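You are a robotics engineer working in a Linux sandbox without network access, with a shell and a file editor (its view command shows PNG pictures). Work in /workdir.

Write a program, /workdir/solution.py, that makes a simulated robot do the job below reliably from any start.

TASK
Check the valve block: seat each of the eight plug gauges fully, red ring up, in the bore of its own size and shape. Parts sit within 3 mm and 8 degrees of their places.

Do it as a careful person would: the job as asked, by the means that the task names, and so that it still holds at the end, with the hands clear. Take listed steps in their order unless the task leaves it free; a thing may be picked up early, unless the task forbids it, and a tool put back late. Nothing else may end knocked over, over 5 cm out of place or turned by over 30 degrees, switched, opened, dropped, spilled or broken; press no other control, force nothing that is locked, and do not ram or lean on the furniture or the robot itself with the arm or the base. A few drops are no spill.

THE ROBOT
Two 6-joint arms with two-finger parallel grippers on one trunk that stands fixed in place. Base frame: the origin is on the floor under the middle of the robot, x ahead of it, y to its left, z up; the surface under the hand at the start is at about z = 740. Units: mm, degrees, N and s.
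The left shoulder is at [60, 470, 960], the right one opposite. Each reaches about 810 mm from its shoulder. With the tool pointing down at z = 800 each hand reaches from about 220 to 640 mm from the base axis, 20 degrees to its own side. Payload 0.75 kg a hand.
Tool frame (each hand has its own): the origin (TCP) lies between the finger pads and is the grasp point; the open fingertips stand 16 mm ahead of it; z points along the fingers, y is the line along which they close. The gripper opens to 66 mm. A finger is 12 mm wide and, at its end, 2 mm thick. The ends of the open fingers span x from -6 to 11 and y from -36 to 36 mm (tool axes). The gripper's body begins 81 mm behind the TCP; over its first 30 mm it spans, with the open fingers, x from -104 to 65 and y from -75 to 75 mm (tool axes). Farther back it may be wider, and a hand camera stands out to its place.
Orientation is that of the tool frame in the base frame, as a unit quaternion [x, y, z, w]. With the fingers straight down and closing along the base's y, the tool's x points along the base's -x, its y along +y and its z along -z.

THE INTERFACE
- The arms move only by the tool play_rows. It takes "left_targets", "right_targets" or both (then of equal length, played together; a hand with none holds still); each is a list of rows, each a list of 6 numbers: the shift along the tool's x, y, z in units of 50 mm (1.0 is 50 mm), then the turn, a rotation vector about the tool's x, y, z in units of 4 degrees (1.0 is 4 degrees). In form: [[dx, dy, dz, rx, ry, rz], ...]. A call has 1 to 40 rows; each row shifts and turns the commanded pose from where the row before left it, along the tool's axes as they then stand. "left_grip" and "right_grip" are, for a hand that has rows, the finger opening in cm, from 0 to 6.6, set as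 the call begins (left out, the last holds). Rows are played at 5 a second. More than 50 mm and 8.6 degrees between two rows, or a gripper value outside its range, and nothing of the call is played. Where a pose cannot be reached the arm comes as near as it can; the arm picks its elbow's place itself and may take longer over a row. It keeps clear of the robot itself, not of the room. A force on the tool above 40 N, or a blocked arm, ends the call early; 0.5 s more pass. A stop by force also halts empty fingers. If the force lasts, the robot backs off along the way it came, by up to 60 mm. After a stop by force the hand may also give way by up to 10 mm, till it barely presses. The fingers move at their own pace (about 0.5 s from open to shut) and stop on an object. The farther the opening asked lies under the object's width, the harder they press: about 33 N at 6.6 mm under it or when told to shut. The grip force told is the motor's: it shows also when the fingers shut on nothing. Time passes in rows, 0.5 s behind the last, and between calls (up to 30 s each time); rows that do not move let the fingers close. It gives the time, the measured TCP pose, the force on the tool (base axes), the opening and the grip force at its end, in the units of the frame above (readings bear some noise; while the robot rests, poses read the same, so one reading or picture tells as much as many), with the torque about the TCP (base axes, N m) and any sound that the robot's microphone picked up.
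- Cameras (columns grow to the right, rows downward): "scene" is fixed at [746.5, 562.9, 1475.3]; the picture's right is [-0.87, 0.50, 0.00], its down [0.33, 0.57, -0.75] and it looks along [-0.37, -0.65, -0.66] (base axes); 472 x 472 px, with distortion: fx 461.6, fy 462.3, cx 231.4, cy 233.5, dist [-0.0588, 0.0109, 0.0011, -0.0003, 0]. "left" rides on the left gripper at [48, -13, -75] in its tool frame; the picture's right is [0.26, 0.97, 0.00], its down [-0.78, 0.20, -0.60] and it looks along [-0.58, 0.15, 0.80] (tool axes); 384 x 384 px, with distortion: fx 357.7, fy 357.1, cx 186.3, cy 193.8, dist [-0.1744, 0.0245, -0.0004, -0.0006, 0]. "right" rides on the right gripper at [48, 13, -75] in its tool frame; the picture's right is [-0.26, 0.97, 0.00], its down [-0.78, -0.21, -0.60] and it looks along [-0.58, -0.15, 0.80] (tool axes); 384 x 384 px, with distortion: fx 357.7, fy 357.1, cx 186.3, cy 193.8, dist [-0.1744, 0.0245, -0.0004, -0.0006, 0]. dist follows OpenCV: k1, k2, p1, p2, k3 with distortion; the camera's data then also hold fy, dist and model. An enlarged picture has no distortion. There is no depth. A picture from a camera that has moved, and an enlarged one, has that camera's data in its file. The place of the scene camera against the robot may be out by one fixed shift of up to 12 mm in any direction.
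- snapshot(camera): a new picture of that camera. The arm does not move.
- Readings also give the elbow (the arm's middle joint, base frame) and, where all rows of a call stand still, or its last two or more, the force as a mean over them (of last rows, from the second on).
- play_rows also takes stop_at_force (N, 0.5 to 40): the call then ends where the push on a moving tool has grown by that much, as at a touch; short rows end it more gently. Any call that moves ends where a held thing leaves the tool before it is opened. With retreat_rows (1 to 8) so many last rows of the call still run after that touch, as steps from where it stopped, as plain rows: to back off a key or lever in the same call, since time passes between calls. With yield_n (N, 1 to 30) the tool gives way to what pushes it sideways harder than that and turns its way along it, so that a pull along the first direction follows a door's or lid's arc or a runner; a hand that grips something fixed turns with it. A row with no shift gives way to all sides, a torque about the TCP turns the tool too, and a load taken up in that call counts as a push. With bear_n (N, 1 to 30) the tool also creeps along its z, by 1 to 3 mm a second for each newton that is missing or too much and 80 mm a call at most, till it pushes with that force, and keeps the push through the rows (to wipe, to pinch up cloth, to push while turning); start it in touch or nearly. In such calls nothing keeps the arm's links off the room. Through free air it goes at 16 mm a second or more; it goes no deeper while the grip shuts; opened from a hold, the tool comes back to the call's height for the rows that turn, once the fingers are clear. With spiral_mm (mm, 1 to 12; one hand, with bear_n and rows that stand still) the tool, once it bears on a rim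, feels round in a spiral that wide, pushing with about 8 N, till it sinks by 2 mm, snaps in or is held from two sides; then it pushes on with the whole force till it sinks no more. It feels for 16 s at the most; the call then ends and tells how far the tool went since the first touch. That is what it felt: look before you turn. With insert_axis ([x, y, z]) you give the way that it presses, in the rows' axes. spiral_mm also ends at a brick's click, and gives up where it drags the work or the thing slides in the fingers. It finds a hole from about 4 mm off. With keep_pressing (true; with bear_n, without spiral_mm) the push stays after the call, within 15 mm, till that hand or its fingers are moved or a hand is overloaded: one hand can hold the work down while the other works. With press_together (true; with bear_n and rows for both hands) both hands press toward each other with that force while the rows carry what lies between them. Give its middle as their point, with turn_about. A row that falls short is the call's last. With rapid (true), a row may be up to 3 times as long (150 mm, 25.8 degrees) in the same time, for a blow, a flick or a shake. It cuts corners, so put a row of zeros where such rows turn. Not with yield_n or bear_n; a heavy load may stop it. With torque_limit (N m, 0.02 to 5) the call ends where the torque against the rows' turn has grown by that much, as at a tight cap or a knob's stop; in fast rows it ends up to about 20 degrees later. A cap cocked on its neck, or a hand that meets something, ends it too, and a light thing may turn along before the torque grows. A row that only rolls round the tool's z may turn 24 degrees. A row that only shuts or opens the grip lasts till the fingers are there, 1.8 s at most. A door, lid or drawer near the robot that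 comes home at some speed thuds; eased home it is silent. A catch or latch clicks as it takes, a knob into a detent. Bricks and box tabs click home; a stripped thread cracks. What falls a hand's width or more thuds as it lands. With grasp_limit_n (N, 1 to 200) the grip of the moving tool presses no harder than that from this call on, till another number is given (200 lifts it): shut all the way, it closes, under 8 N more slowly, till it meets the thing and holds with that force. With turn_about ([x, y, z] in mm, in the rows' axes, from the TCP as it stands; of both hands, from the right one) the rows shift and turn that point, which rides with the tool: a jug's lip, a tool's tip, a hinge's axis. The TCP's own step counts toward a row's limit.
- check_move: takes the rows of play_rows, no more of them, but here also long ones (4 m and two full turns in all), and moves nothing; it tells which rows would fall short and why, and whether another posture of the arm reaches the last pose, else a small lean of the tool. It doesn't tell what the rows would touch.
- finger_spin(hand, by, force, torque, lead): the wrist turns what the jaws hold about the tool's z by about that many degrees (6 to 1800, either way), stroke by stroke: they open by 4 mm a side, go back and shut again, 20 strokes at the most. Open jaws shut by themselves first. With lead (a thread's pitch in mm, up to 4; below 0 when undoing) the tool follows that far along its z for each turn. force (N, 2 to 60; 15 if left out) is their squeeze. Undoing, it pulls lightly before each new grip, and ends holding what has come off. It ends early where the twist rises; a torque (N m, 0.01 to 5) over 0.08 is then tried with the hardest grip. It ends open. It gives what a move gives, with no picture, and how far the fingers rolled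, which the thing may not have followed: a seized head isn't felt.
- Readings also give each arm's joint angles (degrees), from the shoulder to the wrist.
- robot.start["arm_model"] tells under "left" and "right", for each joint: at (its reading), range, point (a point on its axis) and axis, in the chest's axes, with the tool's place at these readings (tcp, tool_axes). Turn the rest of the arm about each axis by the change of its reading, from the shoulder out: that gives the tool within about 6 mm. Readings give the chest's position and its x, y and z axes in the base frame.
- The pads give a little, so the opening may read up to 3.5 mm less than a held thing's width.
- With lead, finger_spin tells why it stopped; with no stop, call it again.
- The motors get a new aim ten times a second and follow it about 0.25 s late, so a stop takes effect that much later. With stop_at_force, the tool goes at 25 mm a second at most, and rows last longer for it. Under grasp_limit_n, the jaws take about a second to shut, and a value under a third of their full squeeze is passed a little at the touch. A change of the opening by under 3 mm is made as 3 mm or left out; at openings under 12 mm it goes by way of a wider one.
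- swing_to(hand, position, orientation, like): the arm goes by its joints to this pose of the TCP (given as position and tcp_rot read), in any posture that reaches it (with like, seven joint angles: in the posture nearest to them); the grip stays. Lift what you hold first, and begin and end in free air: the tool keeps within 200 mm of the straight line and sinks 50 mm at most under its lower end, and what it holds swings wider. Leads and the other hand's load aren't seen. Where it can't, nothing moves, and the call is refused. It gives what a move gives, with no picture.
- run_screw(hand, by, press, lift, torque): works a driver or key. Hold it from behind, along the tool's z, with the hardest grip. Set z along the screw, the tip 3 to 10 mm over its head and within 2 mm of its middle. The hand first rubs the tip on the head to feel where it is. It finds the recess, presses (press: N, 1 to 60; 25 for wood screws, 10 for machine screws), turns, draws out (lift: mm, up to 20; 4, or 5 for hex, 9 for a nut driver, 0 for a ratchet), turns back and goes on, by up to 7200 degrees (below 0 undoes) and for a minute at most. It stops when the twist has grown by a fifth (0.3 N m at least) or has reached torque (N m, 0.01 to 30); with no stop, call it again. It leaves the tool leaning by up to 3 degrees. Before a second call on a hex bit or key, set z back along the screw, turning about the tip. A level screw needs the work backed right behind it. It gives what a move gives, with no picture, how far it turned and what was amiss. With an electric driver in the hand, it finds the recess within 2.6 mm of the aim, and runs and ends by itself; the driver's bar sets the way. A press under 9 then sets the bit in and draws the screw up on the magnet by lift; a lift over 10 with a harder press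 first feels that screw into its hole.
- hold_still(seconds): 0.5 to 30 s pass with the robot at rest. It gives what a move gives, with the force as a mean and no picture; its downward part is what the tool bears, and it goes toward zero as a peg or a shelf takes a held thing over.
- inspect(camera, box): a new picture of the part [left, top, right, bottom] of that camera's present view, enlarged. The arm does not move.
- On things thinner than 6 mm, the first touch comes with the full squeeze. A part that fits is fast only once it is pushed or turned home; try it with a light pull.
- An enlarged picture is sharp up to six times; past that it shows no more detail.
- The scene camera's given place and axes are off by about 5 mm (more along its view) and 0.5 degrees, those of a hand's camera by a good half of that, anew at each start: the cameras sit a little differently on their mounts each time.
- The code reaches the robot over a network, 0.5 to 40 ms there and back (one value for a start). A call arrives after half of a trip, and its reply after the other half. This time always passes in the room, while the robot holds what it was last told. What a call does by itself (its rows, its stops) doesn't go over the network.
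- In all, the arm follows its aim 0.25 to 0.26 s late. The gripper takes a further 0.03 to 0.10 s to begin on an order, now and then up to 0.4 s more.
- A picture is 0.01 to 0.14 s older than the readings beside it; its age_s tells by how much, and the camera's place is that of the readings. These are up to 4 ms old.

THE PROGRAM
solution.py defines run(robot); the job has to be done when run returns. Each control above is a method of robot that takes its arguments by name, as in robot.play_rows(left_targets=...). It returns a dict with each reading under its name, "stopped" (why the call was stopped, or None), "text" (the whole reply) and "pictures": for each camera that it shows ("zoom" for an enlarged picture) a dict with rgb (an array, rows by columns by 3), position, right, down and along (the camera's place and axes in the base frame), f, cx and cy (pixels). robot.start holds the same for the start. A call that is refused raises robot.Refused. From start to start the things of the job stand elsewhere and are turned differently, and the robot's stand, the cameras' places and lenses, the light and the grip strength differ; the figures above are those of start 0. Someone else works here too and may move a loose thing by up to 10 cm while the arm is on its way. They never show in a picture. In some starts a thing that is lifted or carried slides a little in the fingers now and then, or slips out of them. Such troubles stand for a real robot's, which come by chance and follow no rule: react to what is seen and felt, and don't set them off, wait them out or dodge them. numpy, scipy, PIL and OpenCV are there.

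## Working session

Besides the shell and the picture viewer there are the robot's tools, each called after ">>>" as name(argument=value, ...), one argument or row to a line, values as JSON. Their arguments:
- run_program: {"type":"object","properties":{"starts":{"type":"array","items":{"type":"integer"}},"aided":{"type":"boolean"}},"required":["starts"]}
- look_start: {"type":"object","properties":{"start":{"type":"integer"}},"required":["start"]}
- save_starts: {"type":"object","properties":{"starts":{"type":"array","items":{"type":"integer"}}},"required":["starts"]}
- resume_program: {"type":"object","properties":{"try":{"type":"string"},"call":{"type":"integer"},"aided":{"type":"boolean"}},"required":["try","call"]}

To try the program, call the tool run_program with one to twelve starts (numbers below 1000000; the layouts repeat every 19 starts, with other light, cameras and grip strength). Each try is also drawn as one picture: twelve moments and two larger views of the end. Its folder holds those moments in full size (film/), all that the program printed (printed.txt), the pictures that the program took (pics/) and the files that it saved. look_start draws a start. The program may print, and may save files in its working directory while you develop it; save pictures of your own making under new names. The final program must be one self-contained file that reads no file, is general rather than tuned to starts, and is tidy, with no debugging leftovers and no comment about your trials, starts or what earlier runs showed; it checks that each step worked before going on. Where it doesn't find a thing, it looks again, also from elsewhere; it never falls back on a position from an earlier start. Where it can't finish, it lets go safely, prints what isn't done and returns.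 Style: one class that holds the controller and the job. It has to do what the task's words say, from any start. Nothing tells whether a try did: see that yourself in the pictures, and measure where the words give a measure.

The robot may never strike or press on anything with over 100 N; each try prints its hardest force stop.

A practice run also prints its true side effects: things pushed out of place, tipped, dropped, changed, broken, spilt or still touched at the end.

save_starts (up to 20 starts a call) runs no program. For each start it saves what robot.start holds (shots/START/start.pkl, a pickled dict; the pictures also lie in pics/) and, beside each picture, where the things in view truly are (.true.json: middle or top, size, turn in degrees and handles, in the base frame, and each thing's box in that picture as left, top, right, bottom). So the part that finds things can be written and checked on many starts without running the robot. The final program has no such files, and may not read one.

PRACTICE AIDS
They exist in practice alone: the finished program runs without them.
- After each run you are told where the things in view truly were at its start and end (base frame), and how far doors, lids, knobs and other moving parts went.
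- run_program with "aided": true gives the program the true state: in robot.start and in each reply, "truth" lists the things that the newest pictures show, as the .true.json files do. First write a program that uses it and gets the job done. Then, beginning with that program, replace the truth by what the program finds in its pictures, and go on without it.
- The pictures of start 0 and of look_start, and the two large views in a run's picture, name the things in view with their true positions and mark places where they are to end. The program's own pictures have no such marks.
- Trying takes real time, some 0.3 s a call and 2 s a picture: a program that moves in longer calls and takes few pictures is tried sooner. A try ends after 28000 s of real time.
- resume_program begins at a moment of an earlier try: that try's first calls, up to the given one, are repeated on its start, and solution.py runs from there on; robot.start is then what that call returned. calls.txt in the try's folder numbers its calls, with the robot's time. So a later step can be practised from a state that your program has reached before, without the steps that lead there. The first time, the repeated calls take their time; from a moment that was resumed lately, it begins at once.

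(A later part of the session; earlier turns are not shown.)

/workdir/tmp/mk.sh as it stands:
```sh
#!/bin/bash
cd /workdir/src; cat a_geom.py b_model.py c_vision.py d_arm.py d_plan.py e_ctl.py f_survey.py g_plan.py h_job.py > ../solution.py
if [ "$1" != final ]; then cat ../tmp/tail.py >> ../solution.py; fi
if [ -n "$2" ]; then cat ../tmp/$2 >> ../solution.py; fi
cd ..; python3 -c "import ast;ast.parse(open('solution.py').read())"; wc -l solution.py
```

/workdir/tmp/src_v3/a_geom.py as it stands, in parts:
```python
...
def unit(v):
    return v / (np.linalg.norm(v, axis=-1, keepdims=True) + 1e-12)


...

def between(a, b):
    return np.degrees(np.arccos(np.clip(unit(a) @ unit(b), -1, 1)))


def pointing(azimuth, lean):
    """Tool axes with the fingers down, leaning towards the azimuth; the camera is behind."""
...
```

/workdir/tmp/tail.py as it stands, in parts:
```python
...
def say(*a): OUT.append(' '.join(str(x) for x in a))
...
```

```bash
cd /workdir; cat src/f_survey.py src/g_plan.py
```

```text
    def measure_grip(self, arm, views=None):
        """Find how the gauge sits in the fingers."""
        pose, others = inv(arm.eye) @ arm.grip, self.bodies(arm, arm.held)
        views = views or [self.picture(arm, apply(pose, box(16, 16, 0, LENGTH)))]
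        shape, turn = GAUGE[arm.held.kind], twist(arm.held.kind, 6)
        result = fit(views, shape, pose, others, [3, 3, 3, 3, 3, turn], (2.5, 1.5, 0.9, 0.6, 0.5))
        if result.share < 0.62:
            views = [self.picture(arm), *views]
            pivot = shift(TIP_X, 0, 9)
            for tilt in (0, -12, 12, -25, 25):
                start = match_colours(views[0], inv(arm.eye) @ pivot @ frame(ry(tilt)) @ inv(pivot) @ arm.grip, others, 15)
                start = fit(views, GAUGE[None], start, others, [8, 8, 8, 10, 10, 0.01], (4, 3, 2, 1.2)).pose
                result = max(result, fit(views, shape, start, others, [3, 3, 3, 3, 3, turn], (2, 1, 0.6, 0.5)), key=lambda r: r.share)
        if result.coloured < 0.35:
            raise RuntimeError("the gauge doesn't show between the fingers")
        arm.grip = arm.eye @ result.pose

    def filled(self):
        return [gauge.kind for gauge in self.gauges if gauge.seated]

    def place_block(self, pose, doubt):
        """Note a new pose of the block, and carry the seated gauges along."""
        for gauge in self.gauges:
            if gauge.seated:
                gauge.pose = pose @ inv(self.block.pose) @ gauge.pose
        self.block = Record(pose=pose, doubt=doubt)

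    def look_at_block(self, arm, bore=None):
        """Set the arm's errors by the block, and measure the grip in the same pictures; a bore gets a closer look."""
        wide, pose = self.picture(arm), inv(self.camera(arm)) @ self.block.pose
        seen = visible_edges(*solid_edges(BLOCK, pose), pose, self.bodies(arm), 2).seen
        views, flat = [wide], seen[:, :2] / seen[:, 2:]
        for corner in rectangle(-0.57, 0.57, -0.57, 0.57):
            if (np.abs(flat / corner - 0.5) < 0.5).all(1).sum() > 12:
                views.append(self.picture(arm, np.array([[*corner, 1], [0, 0, 1]]) * 100))
        if bore is not None:
            views.append(self.picture(arm, apply(pose @ bore, box(16, 16, 0, 15))))
        if arm.held:
            self.measure_grip(arm, views + [self.picture(arm, apply(inv(arm.eye) @ arm.grip, box(14, 14, 0, LENGTH)))])
        others = self.bodies(arm)
        reaches = (3, 2, 1.2, 0.7, 0.5, 0.4)
        result = fit(views, BLOCK, pose, others, [2, 2, 2, 0.6, 0.6, 0.6], reaches)
        if bore is None and (result.share < 0.65 or not arm.located):
            start = match_block(wide, pose, 40, (-6, -3, 0, 3, 6), (-14, 0, 14), self.filled())
            starts = [fit([wide], BLOCK, start, others, [20, 20, 20, 4, 4, 4], (5, 4, 3, 2)).pose]
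            starts += [match_block(wide, pose, 12, [0], [0], self.filled())] + [pose @ shift(*step, 0) for step in polygon(6, 4)]
            result = max(result, *(fit(views, BLOCK, start, others, [3, 3, 3, 1, 1, 1], reaches) for start in starts),
                         key=lambda result: result.share)
        if bore is not None and result.count < 40:
            return
        moved = np.linalg.norm((inv(pose) @ result.pose)[:2, 3])
        if result.share < 0.48 - 0.02 * len(self.filled()) or (arm.located and moved > 15):
            raise RuntimeError("the block isn't where it was")
        block = Record(pose=self.block.pose, doubt=self.block.doubt)
        self.learn(arm, block, result)
        self.place_block(block.pose, [0.2, 0.2, 0, 0, 0, 0.05])
        arm.located = True

    def view_block(self, arm, near, kind=None):
        """Go where the block shows well, most of all the bore of this kind, and look at it."""
        parts = [(part.points[part.points[:, 2] == 0][::4], 3.0 if name == kind else 1.0)
                 for part, name in zip(BLOCK, ["outline", *BORES]) if name not in self.filled()]
        points = apply(self.block.pose, np.vstack([points for points, _ in parts]))
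        weights = np.concatenate([np.full(len(points), weight) for points, weight in parts])
        self.travel(arm, self.viewpoint(arm, points, weights, near))
        self.look_at_block(arm)

    def overlook(self, arm):
        """Take the open hand to where the whole block shows, from a somewhat different side after each setback."""
        middle = self.block.pose[:3, 3]
        near = frame(pointing(heading(middle - arm.shoulder) + 25 * wrap(self.setbacks, 3), 5), middle)
        self.travel(arm, self.viewpoint(arm, apply(self.block.pose, box(60, 105, 0, 0)), np.ones(8), near), 66)

    def locate(self, arm):
        """Before an arm's first work, find its fingers before its camera, and the arm against the block."""
        if arm.located:
            return
        self.park(self.arms[arm.side < 0])
        self.overlook(arm)
        result = find_fingers(self.picture(arm), inv(arm.eye), arm.gap)
        if result.share > 0.3:
            arm.eye = inv(result.pose)
        self.look_at_block(arm)

    def rate_kinds(self, gauge, view, pose, others, weight):
        """Add what a view says about a standing gauge's kind and turn; gives the fit for each likely kind."""
        ends, fits = likely_ends(view, pose, others), {}
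        likely = {*sorted(ends, key=lambda kind: -ends[kind][0])[:3], gauge.kind} - {None}
        for kind in likely:
            period, turn = BORES[kind][0], ends[kind][1]
            start = pose @ frame(rz(wrap(turn, period) if period else 0))
            fits[kind] = fit([view], GAUGE[kind], start, others, [3, 3, 3, 1, 1, twist(kind, 10)], (1.5, 1, 0.6, 0.5))
        worst = min(result.share for result in fits.values())
        for index, kind in enumerate(BORES):
            gauge.votes[index] += weight * (ends[kind][0] + 2 * (fits[kind].share if kind in fits else worst))
            gauge.turns[kind] = heading((inv(pose) @ fits[kind].pose)[:3, 0]) if kind in fits else ends[kind][1]
        gauge.turns = {kind: heading(gauge.pose[:3, 0]) + turn for kind, turn in gauge.turns.items()}
        return fits

    def name_gauges(self):
        """Share out the kinds that are still wanted among the standing gauges, and turn each as its kind shows it."""
        standing = [gauge for gauge in self.gauges if not gauge.seated and gauge.pose is not None and gauge.turns]
        taken = [gauge.kind for gauge in self.gauges if gauge.seated or gauge.pose is None]
        wanted = [index for index, kind in enumerate(BORES) if kind not in taken]
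        votes = np.array([gauge.votes[wanted] for gauge in standing]).reshape(len(standing), len(wanted))
        names = dict(zip(*linear_sum_assignment(votes, maximize=True)))
        for index, gauge in enumerate(standing):
            kind = list(BORES)[wanted[names[index]]] if index in names else None
            if kind and kind != gauge.kind:
                gauge.pose = frame(rz(gauge.turns[kind]), gauge.pose[:3, 3])
            gauge.kind = kind

    def look_at_gauge(self, arm, gauge, reach, naming=False):
        """Find a loose gauge with the hand's camera, within reach of where the map has it."""
        pose, others = inv(self.camera(arm)) @ gauge.pose, self.bodies(arm, gauge)
        seen = apply(pose, box(9, 9, 30, 71))
        if not naming and (np.abs(seen[:, :2]) < 0.55 * seen[:, 2:]).all(1).sum() < 4:
            return
        view = self.picture(arm, apply(pose, box(12 + reach, 12 + reach, 0, LENGTH)))
        turn = 1.5 if upright(gauge.pose) else 8
        start = match_colours(view, pose, others, reach)
        result = fit([view], GAUGE[None], start, others, [reach, reach, reach, turn, turn, 0.01], (3, 3, 2, 1, 0.6))
        if result.coloured < 0.45:
            raise RuntimeError("a gauge isn't where it was")
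        if naming and upright(gauge.pose):
            kind, fits = gauge.kind, self.rate_kinds(gauge, view, result.pose, others, 4)
            self.name_gauges()
            if gauge.kind == kind and kind:
                gauge.pose, result = frame(rz(gauge.turns[kind]), gauge.pose[:3, 3]), fits[kind]
            else:
                return
        elif gauge.kind:
            result = fit([view], GAUGE[gauge.kind], result.pose, others, [3, 3, 3, turn, turn, twist(gauge.kind, 5)], (1.5, 1, 0.6, 0.5))
        self.learn(arm, gauge, result)

    def sits(self, arm, gauge):
        """Whether a camera shows the gauge fully down in its bore."""
        pose = inv(self.camera(arm)) @ gauge.pose
        view = self.picture(arm, apply(pose, box(18, 18, BORE_DEPTH, LENGTH + 10)))
        spread = [0.7, 0.7, 5, 0.3, 0.3, twist(gauge.kind, 2)]
        result = fit([view], GAUGE[gauge.kind], pose, self.bodies(arm, gauge), spread, (3, 2, 1.2, 0.7))
        return result.coloured > 0.4 and (inv(pose) @ result.pose)[2, 3] < 3

    # ------------------------------------------------------------ surveying

    def check_seated(self):
        """Drop from the map each seated gauge that neither the scene camera nor a closer look finds in its bore."""
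        doubtful = [gauge for gauge in self.gauges if gauge.seated and not self.sits(None, gauge)]
        if doubtful and not self.holder():
            arm = min(self.arms, key=lambda arm: np.linalg.norm(arm.shoulder - self.block.pose[:3, 3]))
            self.overlook(arm)
            self.look_at_block(arm)
            for gauge in doubtful:
                gauge.seated = self.sits(arm, gauge)
            self.gauges = [gauge for gauge in self.gauges if gauge.seated]
            self.park(arm)

    def block_guesses(self, arm, wide):
        """Enlarged pictures and poses from which to fit the block: where the map has it, then wherever it seems to show."""
        camera, filled = self.camera(arm), self.filled()
        if self.block:
            pose = inv(camera) @ self.block.pose
            yield self.picture(arm, apply(pose, box(58, 104, -26, 0))), pose
        start = match_block(wide, inv(camera) @ shift(*WORK_MIDDLE, BLOCK_TOP), 300, range(0, 360, 4), [0], filled)
        view = self.picture(arm, apply(start, box(66, 112, -26, 0)))
        pose = match_block(view, start, 9, [*range(-4, 5, 2), *range(176, 185, 2)], [0], filled)
        for step in [(0, 0), *polygon(6, 5), *polygon(10, 11)]:
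            yield view, pose @ shift(*step, 0)

    def find_block(self, arm, wide):
        """Search a whole picture for the block, and measure it in an enlarged one; tells whether it is there."""
        camera = self.camera(arm)
        for view, pose in self.block_guesses(arm, wide):
            hiding = [(body, pose @ bore_pose(kind) @ shift(0, 0, -BORE_DEPTH)) for kind in self.filled() for body in GAUGE[kind]]
            hiding += [(body, inv(arm.eye)) for body in finger_solids(arm.gap)] if arm else []
            result = fit([view], BLOCK, pose, hiding, [10, 10, 10, 1, 1, 3], (4, 3, 2, 1.2, 0.8))
            if result.share > 0.42 and result.count > 120:
                break
        else:
            return False
        found = camera @ result.pose
        if not self.block and not arm:
            self.scene = shift(0, 0, BLOCK_TOP - found[2, 3]) @ self.scene
        found = frame(rz(heading(found[:3, 0])), [*found[:2, 3], BLOCK_TOP])
        change = log(inv(self.block.pose) @ found) if self.block else np.full(6, np.inf)
        if np.linalg.norm(change[:3]) > 7 or abs(change[5]) > 3:
            self.place_block(found, [5, 5, 0, 0, 0, 2] if self.block else [0.2, 0.2, 0, 0, 0, 0.05])
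        return True

    def find_gauges(self, arm, wide):
        """Take a closer look at each patch of green that no known gauge accounts for."""
        camera, tried = self.camera(arm), []
        while len(self.gauges) < len(BORES) and len(tried) < 12:
            places = [place for place in green_patches(wide, camera, stray_colours(wide, camera, self.bodies(arm), 3))
                      if all(np.linalg.norm(place - other) > 15 for other in tried)]
            if not places:
                break
            view, others = self.picture(arm, apply(inv(camera), places[0] + box(40, 40, -25, 45))), self.bodies(arm)
            score, pose = guess_gauge(view, camera, stray_colours(view, camera, others, 1), (0, 25, 45, 70, 90))
            if score < 0.5 or not self.add_gauge(arm, pose):
                tried.append(places[0])
        if not arm:
            self.clutter = green_patches(wide, camera, stray_colours(wide, camera, self.bodies(arm), 9))

    def footing(self, eye, handle):
        """The foot of an upright gauge whose handle shows at this point: in a bore, on the block or on the table."""
        def foot(height):
            return np.r_[(eye + (handle - eye) * (height + 50 - eye[2]) / (handle - eye)[2])[:2], height]

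        def on_block(point):
            return (np.abs(apply(inv(self.block.pose), point)[:2]) < [46, 92]).all()

        feet = [foot(BLOCK_TOP - BORE_DEPTH)]
        if all(np.linalg.norm(self.seat_pose(kind)[:3, 3] - feet[0]) > 5 for kind in BORES):
            feet = [foot(height) for height in (TABLE, BLOCK_TOP) if on_block(foot(height)) == (height == BLOCK_TOP)]
        return min(feet or [foot(BLOCK_TOP - 9)], key=lambda point: abs(point[2] + 50 - handle[2]))

    def add_gauge(self, arm, pose):
        """Measure what looks like a gauge at about this pose, and enter it in the map if it is one."""
        camera, others = self.camera(arm), self.bodies(arm)
        view = self.picture(arm, apply(inv(camera) @ pose, box(25, 25, -8, LENGTH + 8)))
        turn = 2 if upright(pose) else 15
        result = fit([view], GAUGE[None], inv(camera) @ pose, others, [20, 20, 20, turn, turn, 0.01], (5, 4, 3, 2, 1, 0.7))
        if result.coloured < 0.45:
            return False
        pose = camera @ result.pose
        gauge = Record(kind=None, pose=pose, doubt=[10, 10, 10, 8, 8, 0], seated=False, misses=0, votes=np.zeros(len(BORES)),
                       turns={})
        if upright(pose):
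            foot = self.footing(camera[:3, 3], apply(pose, 50 * UP))
            gauge.pose, gauge.doubt = frame(rz(heading(pose[:3, 0])), foot), [5, 5, 0 if foot[2] == TABLE else 8, 0, 0, 20]
            self.rate_kinds(gauge, view, result.pose, others, 1)
        self.gauges.append(gauge)
        return True

    def survey(self):
        """Map the block and the loose gauges with the scene camera, and with the hands' cameras where that misses any."""
        for arm in self.arms:
            self.park(arm)
        self.gauges = [gauge for gauge in self.gauges if gauge.seated or gauge.pose is None]
        wide = self.picture(None)
        found = self.find_block(None, wide)
        self.table = map_table(wide, self.scene, self.block.pose[:3, 3] if self.block else WORK_MIDDLE)
        self.spots = bare_spots(self.table, [WORK_MIDDLE[0] - 130, 0]) or self.spots
        if found:
            self.check_seated()
            self.find_gauges(None, wide)
        for arm, azimuth in ((arm, azimuth * arm.side) for arm in self.arms for azimuth in (60, 35, 10)):
            if (found and len(self.gauges) == len(BORES)) or self.holder():
                break
            self.park(self.arms[arm.side < 0])
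            self.travel(arm, frame(pointing(azimuth, 0), arm.shoulder + rz(azimuth) @ [330, 0, 100]), 66)
            wide = self.picture(arm)
            found = found or self.find_block(arm, wide)
            if found:
                self.find_gauges(arm, wide)
        if not found:
            raise RuntimeError("the block doesn't show")
        self.name_gauges()

    def check_scene(self):
        """Make sure that no gauge shows anywhere else than the map has it."""
        wide = self.picture(None)
        for place in green_patches(wide, self.scene, stray_colours(wide, self.scene, self.bodies(None), 11)):
            if all(np.linalg.norm(place - other) > 20 for other in self.clutter):
                raise RuntimeError("something on the table has moved")

    # ------------------------------------------------------------ planning

    def seat_pose(self, kind):
        return self.block.pose @ bore_pose(kind) @ shift(0, 0, -BORE_DEPTH)

    def posts(self, without):
        """The block and the other gauges as posts to keep clear of; a loose gauge gets a wider berth."""
        posts = [(*apply(self.block.pose, [0, y, RADIUS - 56]), 56) for y in (-52, 0, 52)]
        for gauge in self.gauges:
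            if gauge is not without and gauge.pose is not None:
                for height in (70,) if upright(gauge.pose) else (12, 41, 70):
                    posts.append((*(apply(gauge.pose, height * UP) + 12 * UP), RADIUS + (0 if gauge.seated else 5)))
        return posts

    def pick_costs(self, arm, hands, pose, posts, gap=None):
        """For each grasp, the cost of putting the hand so to a gauge at this pose."""
        tools = pose @ hands
        slant = np.degrees(np.arccos(np.clip(-tools[..., 2, 2], -1, 1)))
        return effort(arm, tools, gap or opening(pose), posts, self.table) + excess(slant, 20, 20)

    def seat_costs(self, arm, gauge, hands, posts):
        """For each grasp, the cost of seating the gauge with it, and the gauge's turn in its bore."""
        seat, lean = self.seat_pose(gauge.kind), leaning(hands)
        cost = effort(arm, seat @ hands, RELEASE_GAP, posts, self.table, apply(seat, BORE_DEPTH * UP))
        cost += excess(lean, 20, 6) + excess(-lean, 3, 6) + np.where(np.abs(lean) > 40, np.inf, 0)
        return best_turn(cost, BORES[gauge.kind][0])

    def stand_costs(self, arm, gauge, hands):
        """For each grasp, the cost of standing the gauge on a bare spot and seating it from there, and its pose there."""
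        posts = self.posts(gauge)
        best, poses = np.full(hands.shape[:2], np.inf), np.zeros(hands.shape)
        seating = [self.seat_costs(other, gauge, STANDING_GRASPS, posts)[0] if gauge.kind else 0 for other in self.arms]
        for spot, tightness in self.spots:
            if room(spot[None, None], posts[3:])[0] < 30:
                continue
            picks = [self.pick_costs(other, STANDING_GRASPS, shift(*spot), posts) for other in self.arms]
            again = [min((np.roll(pick, -step, 1) + seat).min() for pick, seat in zip(picks, seating)) for step in range(72)]
            cost, turns = best_turn(effort(arm, shift(*spot) @ hands, OPEN_GAP, posts, self.table), 0, np.minimum(again, 40) + tightness)
            better = cost < best
            best[better], poses[better] = cost[better], shift(*spot) @ turns[better]
        return best + DETOUR, poses

    def lay_pose(self, arm):
        """Where to lay the held gauge level on a bare spot, turned so that it can be stood up from there."""
        posts, hands, best = self.posts(arm.held), spun([inv(arm.grip)]), (np.inf, None)
        standing = [self.stand_costs(other, arm.held, LYING_GRASPS)[0] for other in self.arms]
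        for spot, tightness in self.spots:
            for azimuth in range(0, 360, 45):
                pose = frame(rz(azimuth) @ ry(90), spot + RADIUS * UP) @ shift(0, 0, -LENGTH / 2)
                cost = effort(arm, pose @ hands, LYING_GAP, posts, self.table)[0] + 3 * tightness
                cost += excess(-room(apply(pose, box(0, 0, 0, LENGTH))[None], posts)[0], -30, 5)
                if cost.min() < best[0]:
                    again = min((self.pick_costs(other, LYING_GRASPS, pose, posts) + stand).min()
                                for other, stand in zip(self.arms, standing))
                    best = min(best, (cost.min() + min(again, 2 * RELAY), pose @ TURNS[cost.argmin()]), key=lambda pair: pair[0])
        return best[1]

    def rest_pose(self, arm):
        """A tool pose that brings the held gauge down on a bare spot: upright if the grip allows, else with the fingers down."""
        down = frame(pointing(0, 0))
        down[2, 3] = -apply(down, np.vstack([apply(arm.grip, box(8, 8, 0, LENGTH)), hand_points(OPEN_GAP)[0]]))[:, 2].min()
        tools = np.array([shift(*spot) @ spun([inv(arm.grip), down]) for spot, _ in self.spots])
        cost = effort(arm, tools, OPEN_GAP, self.posts(arm.held), self.table) + [[0], [RELAY]]
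        if not np.isfinite(cost).any():
            raise RuntimeError("no bare spot is within reach")
        return tools.reshape(-1, 4, 4)[cost.argmin()]

    def drag_step(self, arm, gauge, hand, gap):
        """The shift that takes a lying gauge over open table to where it is easiest to take; it varies after a setback."""
        ways, posts = level(polygon(16, 1), 0), self.posts(gauge)
        swept = apply(gauge.pose, np.outer([5, 41, 77], UP))[:, None, None] + ways * np.array([20, 35, 50, 65])[:, None, None]
        cost = -np.minimum(space_at(self.table, swept), 30).sum((0, 1)) / 6 - 3 * ways @ rz(140 * self.setbacks)[0]
        cost += 3 * np.clip(15 - room(swept.reshape(-1, len(ways), 3).swapaxes(0, 1), posts[3:]), 0, 30)
        cost += 15 * (gap == DRAG_GAP) * (ways @ gauge.pose[:3, 2]) ** 2
        for index, there in enumerate(shift(*DRAG_WAY * way) @ gauge.pose for way in ways):
            again = min(self.pick_costs(other, LYING_GRASPS, there, posts).min() for other in self.arms)
            cost[index] += min(again, 50) + min(effort(arm, (there @ hand)[None], gap, posts[3:], self.table)[0], 80)
        return shift(*DRAG_WAY * ways[cost.argmin()])

    def drag_options(self, gauge):
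        """For pinching and for straddling a lying gauge: the cost of each grasp with each arm, the grasps and the gap."""
        posts = self.posts(gauge)
        pinches = np.array([self.pick_costs(arm, PINCHES, gauge.pose, posts) for arm in self.arms])
        cradles = np.array([self.pick_costs(arm, CRADLES, gauge.pose, posts[3:], DRAG_GAP) for arm in self.arms])
        cradles += np.where(np.abs((gauge.pose @ CRADLES)[..., 2, 1]) < 0.35, 3, np.inf)
        return [(pinches, PINCHES, LYING_GAP), (cradles, CRADLES, DRAG_GAP)]

    def plan(self, gauge):
        """The cost of each grasp of a loose gauge with each arm, the grasps, and how urgent the gauge is.

        It is urgent if it or its bore will be much harder to get at once the other bores are filled.
        """
        hands, posts = STANDING_GRASPS if upright(gauge.pose) else LYING_GRASPS, self.posts(gauge)
        crowded = [(*apply(self.seat_pose(kind), LENGTH * UP), RADIUS) for kind in BORES if kind != gauge.kind]
        picks, late = (np.array([self.pick_costs(arm, hands, gauge.pose, around) for arm in self.arms])
                       for around in (posts, posts[:3] + crowded))
        cost = picks + (np.inf if upright(gauge.pose) else RELAY)
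        urgency = max(0, min(late.min(), 40) - min(picks.min(), 40)) + 2 * (not upright(gauge.pose))
        if gauge.kind:
            now, later = (np.array([self.seat_costs(arm, gauge, hands, around)[0] for arm in self.arms]) for around in (posts, crowded))
            cost = picks + now
            urgency += min((picks + later).min(), later.min() + DETOUR, 99) - min(cost.min(), now.min() + DETOUR, 99)
        if cost.min() > DETOUR + 2:
            cost = np.minimum(cost, picks + [self.stand_costs(arm, gauge, hands)[0] for arm in self.arms])
        return cost, hands, urgency

    def choose(self):
        """The next step with its arm, gauge, grasp and gap; a lying gauge that is hard to take where it is gets dragged."""
        choices = []
        for gauge in (gauge for gauge in self.gauges if not gauge.seated):
            (cost, hands, urgency), step, gap = self.plan(gauge), self.pick, opening(gauge.pose)
            tries = sum(np.linalg.norm(tool[:3, 3] - apply(gauge.pose, 41 * UP)) < 52 for arm in self.arms for tool in arm.failed)
            if not upright(gauge.pose) and (tries % 2 or cost.min() > RELAY + 8):
                drag = min(self.drag_options(gauge), key=lambda option: option[0].min() + 10 * tries * (option[2] != DRAG_GAP))
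                if drag[0].min() < (np.inf if tries % 2 else cost.min() - RELAY - 6):
                    (cost, hands, gap), step, urgency = drag, self.drag, urgency - 3
            if np.isfinite(cost.min()) and tries < 10:
                side, lean, turn = np.unravel_index(cost.argmin(), cost.shape)
                arm, hand = self.arms[side], hands[lean, turn]
                alone, hemmed = (effort(arm, (gauge.pose @ hand)[None], gap, posts, self.table)[0]
                                 for posts in ([], self.posts(gauge)[3:]))
                choices.append((0.05 * cost.min() + hemmed - alone - urgency + tries, step, arm, gauge, hand, gap))
        return min(choices, key=lambda choice: choice[0])[1:] if choices else None
```

```bash
cd /workdir; cat src/h_job.py; cat tmp/tail.py; cat tmp/drop.py
```

```text
    # ------------------------------------------------------------ handling

    def approach(self, arm, gauge, hand, gap):
        """Bring the tool close above this pose in a gauge's frame; tells whether the plan still holds after a closer look."""
        self.park(self.arms[arm.side < 0])
        self.locate(arm)
        kind, planned = gauge.kind, gauge.pose
        arm.failed.append(planned @ hand)
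        points = apply(planned, box(22, 22, 20, LENGTH))
        self.travel(arm, self.viewpoint(arm, points, np.ones(8), planned @ hand, gauge), OPEN_GAP)
        self.look_at_gauge(arm, gauge, 18, naming=True)
        change = log(inv(planned) @ gauge.pose)
        if gauge.kind != kind or np.linalg.norm(change[:3]) > 15 or np.linalg.norm(change[3:]) > 12:
            arm.failed.pop()
            return False
        self.travel(arm, gauge.pose @ hand)
        self.check_scene()
        self.glide(arm, shift(0, 0, 42) @ gauge.pose @ hand)
        self.look_at_gauge(arm, gauge, 8)
        if gap != OPEN_GAP:
            self.set_gap(arm, gap)
        return True

    def reach(self, arm, gauge, hand):
        """Lower the open fingers round a gauge; beside a lying one, the table may stop them a little short."""
        self.glide(arm, gauge.pose @ hand, 8, free=upright(gauge.pose))
        self.look_at_gauge(arm, gauge, 5)
        for strokes in range(4):
            miss = np.linalg.norm((self.tool(arm) - gauge.pose @ hand)[:3, 3] * [1, 1, 0.6])
            if miss < 1.8 + 0.5 * strokes:
                return
            if strokes == 3 or (strokes and miss > 6):
                break
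            self.stroke(arm, gauge.pose @ hand)
        arm.trim = np.zeros(6)
        if upright(gauge.pose) or miss > 9:
            raise RuntimeError("the hand doesn't get to the gauge")

    def drag(self, arm, gauge, hand, gap):
        """Draw a lying gauge over the table, with the fingers shut on one of its ends or pressed astride its handle."""
        if not self.approach(arm, gauge, hand, gap):
            return
        step = self.drag_step(arm, gauge, hand, gap)
        if gap == DRAG_GAP:
            tool = shift(0, 0, -10) @ gauge.pose @ hand
            self.stroke(arm, shift(0, 0, 14) @ tool)
            self.push(arm, (self.tool(arm) - tool)[2, 3])
        else:
            self.reach(arm, gauge, hand)
            self.set_gap(arm, 0)
            tool = shift(0, 0, 2) @ self.tool(arm)
        self.glide(arm, step @ tool, 4, free=False)
        self.set_gap(arm, gap)
        self.survey()

    def pick(self, arm, gauge, hand, gap):
        """Take a gauge with the tool at this pose in the gauge's frame, and lift it."""
        if not self.approach(arm, gauge, hand, gap):
            return
        self.reach(arm, gauge, hand)
        self.set_gap(arm, 0)
        if not 19 < arm.gap < 25:
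            raise RuntimeError("the fingers didn't close on the handle")
        arm.failed.pop()
        if upright(gauge.pose) and not gauge.doubt[2]:
            self.spots.append((gauge.pose[:3, 3], 1.0))
        arm.held, arm.grip, gauge.pose, gauge.misses = gauge, inv(self.tool(arm)) @ gauge.pose, None, 0
        self.rise(arm)

    def let_go(self, arm, gap):
        gauge, arm.held = arm.held, None
        gauge.pose = self.tool(arm) @ arm.grip
        self.set_gap(arm, gap)
        return gauge

    def deliver(self, arm):
        """Seat the held gauge if this grip is fit for that, else put it on the table for a better one."""
        gauge = arm.held
        self.park(self.arms[arm.side < 0])
        self.rise(arm)
        if gauge.misses > 3:
            return self.put_down(arm)
        self.measure_grip(arm)
        hands, cost = spun([inv(arm.grip)]), np.inf
        if gauge.kind and gauge.misses < 2:
            cost, turn = (values[0, 0] for values in self.seat_costs(arm, gauge, hands, self.posts(gauge)))
        if cost > DETOUR:
            detour, pose = (values[0, 0] for values in self.stand_costs(arm, gauge, hands))
            if detour < cost and (detour < RELAY + 10 or abs(leaning(inv(arm.grip))) < 75):
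                return self.stand(arm, pose)
        return self.seat(arm, turn) if np.isfinite(cost) else self.put_down(arm)

    def put_down(self, arm):
        """Lower the held gauge to a bare spot and let go: level if it is held across the fingers, else as the grip allows."""
        pose = self.lay_pose(arm) if abs(leaning(inv(arm.grip))) > 45 else None
        tool = self.rest_pose(arm) if pose is None else pose @ inv(arm.grip)
        arm.failed.append(tool)
        self.travel(arm, tool)
        self.glide(arm, shift(0, 0, 8) @ tool)
        self.stroke(arm, shift(0, 0, 4) @ tool)
        self.push(arm, (self.tool(arm) - tool)[2, 3] + 3)
        self.let_go(arm, OPEN_GAP)
        arm.failed.pop()
        self.survey()

    def stand(self, arm, pose):
        """Feel for the table with the gauge's tip, then set the gauge down squarely at that height."""
        def hand(height):
            return shift(0, 0, height) @ pose @ inv(arm.grip)

        def tip():
            return log(inv(pose) @ self.tool(arm) @ arm.grip)

        arm.failed.append(hand(0))
        self.travel(arm, hand(0))
        self.check_scene()
        self.glide(arm, hand(25))
        self.measure_grip(arm)
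        self.stroke(arm, hand(7))
        for depth in (-4, -9, -14):
            self.glide(arm, hand(depth), 3, free=False)
            if tip()[2] > depth + 2.5:
                break
        else:
            raise RuntimeError("the gauge's tip finds no table")
        self.measure_grip(arm)
        table = tip()[2]
        if table > 7:
            raise RuntimeError("something is in the way of the gauge")
        for _ in range(4):
            self.stroke(arm, hand(table + 2.5))
            self.measure_grip(arm)
            self.push(arm, tip()[2] - table + 1)
            self.measure_grip(arm)
            if np.linalg.norm(tip()[3:5]) < 1.5 and tip()[2] < table + 1.2:
                break
        gauge = self.let_go(arm, OPEN_GAP + 4)
        arm.failed.pop()
        gauge.pose, gauge.doubt = frame(rz(heading(gauge.pose[:3, 0])), [*gauge.pose[:2, 3], TABLE]), [5, 5, 0, 0, 0, 20]
        self.look_at_gauge(arm, gauge, 5)
        self.rise(arm)
        if not gauge.kind:
            self.survey()

    def seat(self, arm, turn):
        """Put the held gauge into its bore, lifting and aiming again while its tip meets the top, and let go once it is in."""
        gauge = arm.held
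        bore = bore_pose(gauge.kind) @ turn

        def hand(height, x=0, y=0):
            return self.block.pose @ bore @ shift(x, y, height) @ inv(arm.grip)

        def tip():
            return log(inv(self.block.pose @ bore) @ self.tool(arm) @ arm.grip)

        self.view_block(arm, hand(0), gauge.kind)
        self.travel(arm, hand(0))
        self.measure_grip(arm)
        self.glide(arm, hand(24))
        self.stroke(arm, hand(7))
        for x, y in [(0, 0)] * 2 + list(polygon(4, 0.8)):
            self.look_at_block(arm, bore)
            for strokes in range(4):
                self.stroke(arm, hand(2.5, x, y))
                if np.hypot(*(tip()[:2] - [x, y])) < 0.7 and tip()[2] < 4.5:
                    break
            self.push(arm, tip()[2] + 5)
            self.measure_grip(arm)
            if tip()[2] < -2.5:
                self.glide(arm, hand(-BORE_DEPTH - 1, x, y), 3, free=False)
                self.measure_grip(arm)
                if tip()[2] < 4 - BORE_DEPTH:
                    break
            self.glide(arm, shift(0, 0, 7 - tip()[2]) @ self.tool(arm), 5, free=False)
        else:
            gauge.misses += 1
            self.rise(arm)
            return
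        self.let_go(arm, RELEASE_GAP)
        gauge.pose = self.seat_pose(gauge.kind) @ turn
        gauge.seated = self.sits(arm, gauge)
        self.rise(arm)
        if not gauge.seated:
            raise RuntimeError("the gauge isn't down in its bore")

    # ------------------------------------------------------------ the whole job

    def holder(self):
        return next((arm for arm in self.arms if arm.held), None)

    def begin(self):
        self.survey()
        for arm in self.arms:
            self.locate(arm)
        return True

    def recover(self):
        """After a setback, feel whether a held gauge is still in the fingers, let go of anything else, and map the table anew."""
        for arm in self.arms:
            if arm.held:
                arm.held.misses += 1
                self.set_gap(arm, 0)
            elif self.reading[arm.name + "_gripper_force"] > 4:
                self.set_gap(arm, LYING_GAP)
        self.survey()

    def advance(self):
        """Do the next step; gives True once even a new survey shows nothing more that can be done."""
        if self.holder():
            return self.deliver(self.holder())
        choice = self.choose()
        if not choice:
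            self.survey()
            choice = self.choose()
        return choice[0](*choice[1:]) if choice else True

    def finish(self):
        """Put down what is still held and take the hands away."""
        if self.holder():
            self.put_down(self.holder())
        for arm in self.arms:
            self.park(arm)
        return True

    def repeat(self, step, limit):
        """Go on with a step until it tells that it is through, with a recovery after each setback."""
        failures = 0
        for _ in range(limit):
            try:
                if self.recover() if failures else step():
                    return
                failures = 0
            except (RuntimeError, self.robot.Refused) as setback:
                print("Looking again:", setback)
                self.setbacks, failures = self.setbacks + 1, failures + 1
                if failures > 4:
                    return

    def run(self):
        self.repeat(self.begin, 6)
        self.repeat(self.advance, 100)
        self.repeat(self.finish, 5)
        missing = [kind for kind in BORES if kind not in self.filled()]
        print("Not seated: " + ", ".join(missing) if missing else "All eight gauges are seated.")


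def run(robot):
    GaugeJob(robot).run()


# ===== DEV =====
import pickle, sys, time, traceback
np.set_printoptions(precision=1,suppress=True,linewidth=220)
LOG=[]; STR=[]; J=[None]; OFF={'square':45,'triangle':-30,'hexagon':30,'half round':90}; NP=[0,0]; OUT=[]
def say(*a): OUT.append(' '.join(str(x) for x in a))
_fit=fit
def fit(views,shape,pose,others,spread,reaches):
    r=_fit(views,shape,pose,others,spread,reaches); who=sys._getframe(1).f_code.co_name
    name='block' if shape is BLOCK else next((str(k) for k in GAUGE if GAUGE[k] is shape),'fingers')
    if reaches[-1]<1.3 and name!='fingers':
        e=visible_edges(*solid_edges(shape,r.pose),r.pose,others+[(b,r.pose) for b in shape],1.25)
        res=np.full(len(e.points),np.nan)
        if len(e.points):
            for v in sorted(views,key=lambda v:v.f):
                o,w=find_edges(v,e,.5); res[w]=o[w]
        for v in views:
            if not hasattr(v,'jpg'): v.jpg=dict(jpg=cv2.imencode('.jpg',v.rgb.astype(np.uint8),[1,93])[1].tobytes(),f=v.f,cx=v.centre[0],cy=v.centre[1])
        LOG.append((who,name,[v.jpg for v in views],pose,r.pose,e.points.astype(np.float32),res.astype(np.float32),r.share,r.coloured,[(a.name,a.gap,a.eye,a.grip if a.held else None,a.q,a.errors) for a in J[0].arms]))
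    if reaches[-1]<1.3: say('    #%d'%(len(LOG)-1),who,name,'n%d s%.2f c%.2f'%(r.count,r.share,r.coloured),log(inv(pose)@r.pose))
    return r
class Spy:
    def __init__(s,robot): s.r=robot; s.start=robot.start; s.Refused=robot.Refused; s.truth={}; s.see(robot.start)
    def see(s,reply):
        for t in reply.get('truth',[]) or []:
            if 'plug' in t['name'] or 'valve' in t['name']: s.truth[t['name'].replace(' plug gauge','')]=t
        return reply
    def inspect(s,**k): NP[0]+=1; return s.see(s.r.inspect(**k))
    def __getattr__(s,n):
        def f(**k): NP[1]+=1; return getattr(s.r,n)(**k)
        return f
def wrapm(name,before=None,after=None):
    m=getattr(GaugeJob,name)
    def w(s,*a,**k):
        if before: before(s,*a,**k)
        try: r=m(s,*a,**k)
        except RuntimeError as e:
            if not hasattr(e,'told'): e.told=1; say('!!',name,e)
            raise
        if after: after(s,r,*a,**k)
        return r
    setattr(GaugeJob,name,w)
def gl(s):
    T=s.robot.truth; d=np.array(T['valve block']['centre'][:2])-s.block.pose[:2,3] if T and s.block else 0
    for g in s.gauges:
        if g.seated or g.pose is None: continue
        c=apply(g.pose,[0,0,41]); x=''
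        if T:
            k,t=min(((k,t) for k,t in T.items() if k in BORES),key=lambda kt:np.linalg.norm(np.array(kt[1]['centre'])-c-[*d,0]))
            x='truth %s %s yaw %.0f tilt %s'%('ok' if k==g.kind else 'WRONG '+k,c+[*d,0]-t['centre'],wrap(heading(g.pose[:3,0])-t['yaw']-OFF.get(k,0),BORES[k][0] or 1e-9),t['tilt'])
        v=np.sort(g.votes); say('  G',g.kind,c,'tilt %.0f'%between(g.pose[:3,2],UP),'margin %.2f'%(v[-1]-v[-2]),x)
TARGET=[None]
def pl(s,r,arm,path,gap=None,free=True,trust=None):
    if trust is None and not free: trust=0
    x=''
    if arm.held and TARGET[0]:
        t=log(inv(TARGET[0]())@s.tool(arm)@arm.grip)
        if t[2]<30 and np.hypot(*t[:2])<20: x='tip %s'%t
    e=log(inv(true_pose(arm,path[-1],arm.errors))@s.tool(arm)); big=np.linalg.norm(e[:3])>5 or np.linalg.norm(e[3:])>2
    if x or big or gap==0: say('    play',NP[0]+NP[1],len(path),{None:'free',0:'push',.85:'stroke'}[trust],x,'OFF %s q %s'%(e,arm.q) if big else '','gap %s'%arm.gap if gap==0 else '')
    if x or trust==.85: STR.append((NP[0]+NP[1],arm.name,trust,np.array(path),arm.q,arm.aim,arm.errors,t if x else None,s.reading[arm.name+'_force']))
def tt(s): return 't=%.0f c=%d'%(s.reading['t'],NP[0]+NP[1])
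wrapm('play',after=pl)
wrapm('push',after=lambda s,r,arm,d:pl(s,r,arm,[arm.q],trust=0))
wrapm('stroke',after=lambda s,r,arm,pose:pl(s,r,arm,[joints_for(arm,pose,arm.q[3])],trust=.85))
wrapm('survey',lambda s:say('SURVEY',tt(s)),lambda s,r:(say('  block',s.block.pose[:3,3],'%.1f'%heading(s.block.pose[:3,0]),'spots',len(s.spots),'clutter',s.clutter),gl(s)))
wrapm('pick',lambda s,arm,g,hand,gap:(TARGET.__setitem__(0,None),say('PICK',g.kind,arm.name,'lean',"%.0f"%leaning(hand),'az %.0f'%wrap(heading((g.pose@hand)[:3,1])-90-heading(g.pose[:3,3]-arm.shoulder)),g.pose[:3,3],tt(s))))
wrapm('seat',lambda s,arm,turn:(TARGET.__setitem__(0,lambda k=arm.held.kind:s.block.pose@bore_pose(k)@turn),say('SEAT',arm.held.kind,tt(s))),lambda s,r,arm,turn:say('  ->','HELD STILL' if arm.held else 'released'))
wrapm('stand',lambda s,arm,pose:(TARGET.__setitem__(0,lambda:pose),say('STAND',arm.held.kind,pose[:3,3],tt(s))))
wrapm('put_down',lambda s,arm:say('LAY',arm.held.kind,tt(s)))
wrapm('drag',lambda s,arm,g,hand,gap:say('DRAG',gap,apply(g.pose,41*UP),arm.name,'%.0f'%leaning(hand),tt(s)))
for n in('look_at_block','look_at_gauge','check_scene','deliver','measure_grip'): wrapm(n)
def run(robot):
    j=J[0]=GaugeJob(Spy(robot)); t0=time.process_time()
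    try: j.run()
    except Exception: say(traceback.format_exc()); print(traceback.format_exc()[-700:])
    finally:
        say('END',tt(j),'pictures',NP[0],'cpu %.0f'%(time.process_time()-t0)); print(OUT[-1]); open('trace.txt','w').write('\n'.join(OUT)+'\n'); pickle.dump(LOG,open('log.pkl','wb')); pickle.dump(STR,open('str.pkl','wb'))
_play=GaugeJob.play; _swing=GaugeJob.swing
def play(s,arm,path,gap=None,free=True):
    q0,a0=arm.q,arm.aim; SW.clear()
    try: _play(s,arm,path,gap,free)
    except RuntimeError as e:
        if 'should' in str(e): say('   ASTRAY from',q0,'aim',a0-q0,'goal',path[-1],'rows',[x-path[-1] for x in SW],'end',arm.q-path[-1],'trim',arm.trim,'roll',s.reading[arm.name+'_joint angles'][2],s.reading[arm.name+'_force'])
        raise
SW=[]
def swing(s,arm,*aims): SW.append(arm.q); _swing(s,arm,*aims)
GaugeJob.play=play; GaugeJob.swing=swing

# ---- forced drops
RNG=[None]; DROPS=[0]; SEEN=set()
_pick=GaugeJob.pick
def pick(s,arm,g,hand,gap):
    if RNG[0] is None: RNG[0]=np.random.default_rng(int(abs(s.robot.start['left_position'][0]*1000+s.robot.start['right_position'][1]*10)))
    was=upright(g.pose); _pick(s,arm,g,hand,gap); rng=RNG[0]
    if arm.held and was and g.kind not in SEEN:
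        SEEN.add(g.kind)
        if rng.random()<.5 and DROPS[0]<3:
            DROPS[0]+=1; say('FORCED',g.kind,s.tool(arm)[:3,3])
            d=s.tool(arm)[:3,:3].T@rz(rng.uniform(0,360))[0]*rng.uniform(2,12)/50
            s.robot.play_rows(**{arm.name+'_targets':[[*d,0,0,0]]*3,arm.name+'_grip':3.5})
            r=s.robot.play_rows(**{arm.name+'_targets':[[*-d,0,0,0]]*3+[[0]*6]*3,arm.name+'_grip':0})
            s.take_move(arm,r)
GaugeJob.pick=pick
```

```bash
cd /workdir; cp -r src tmp/src_v4; python3 - <<'E'
import re
s=open('src/a_geom.py').read()
old='''def between(a, b):
    return np.degrees(np.arccos(np.clip(unit(a) @ unit(b), -1, 1)))


'''
assert old in s
open('src/a_geom.py','w').write(s.replace(old,''))
t=open('tmp/tail.py').read()
t=t.replace("def say(*a)","def between(a, b): return np.degrees(np.arccos(np.clip(unit(a) @ unit(b), -1, 1)))\ndef say(*a)",1)
open('tmp/tail.py','w').write(t)
E
grep -n "between(" src/*; tmp/mk.sh final
```

```text
1536 solution.py
```

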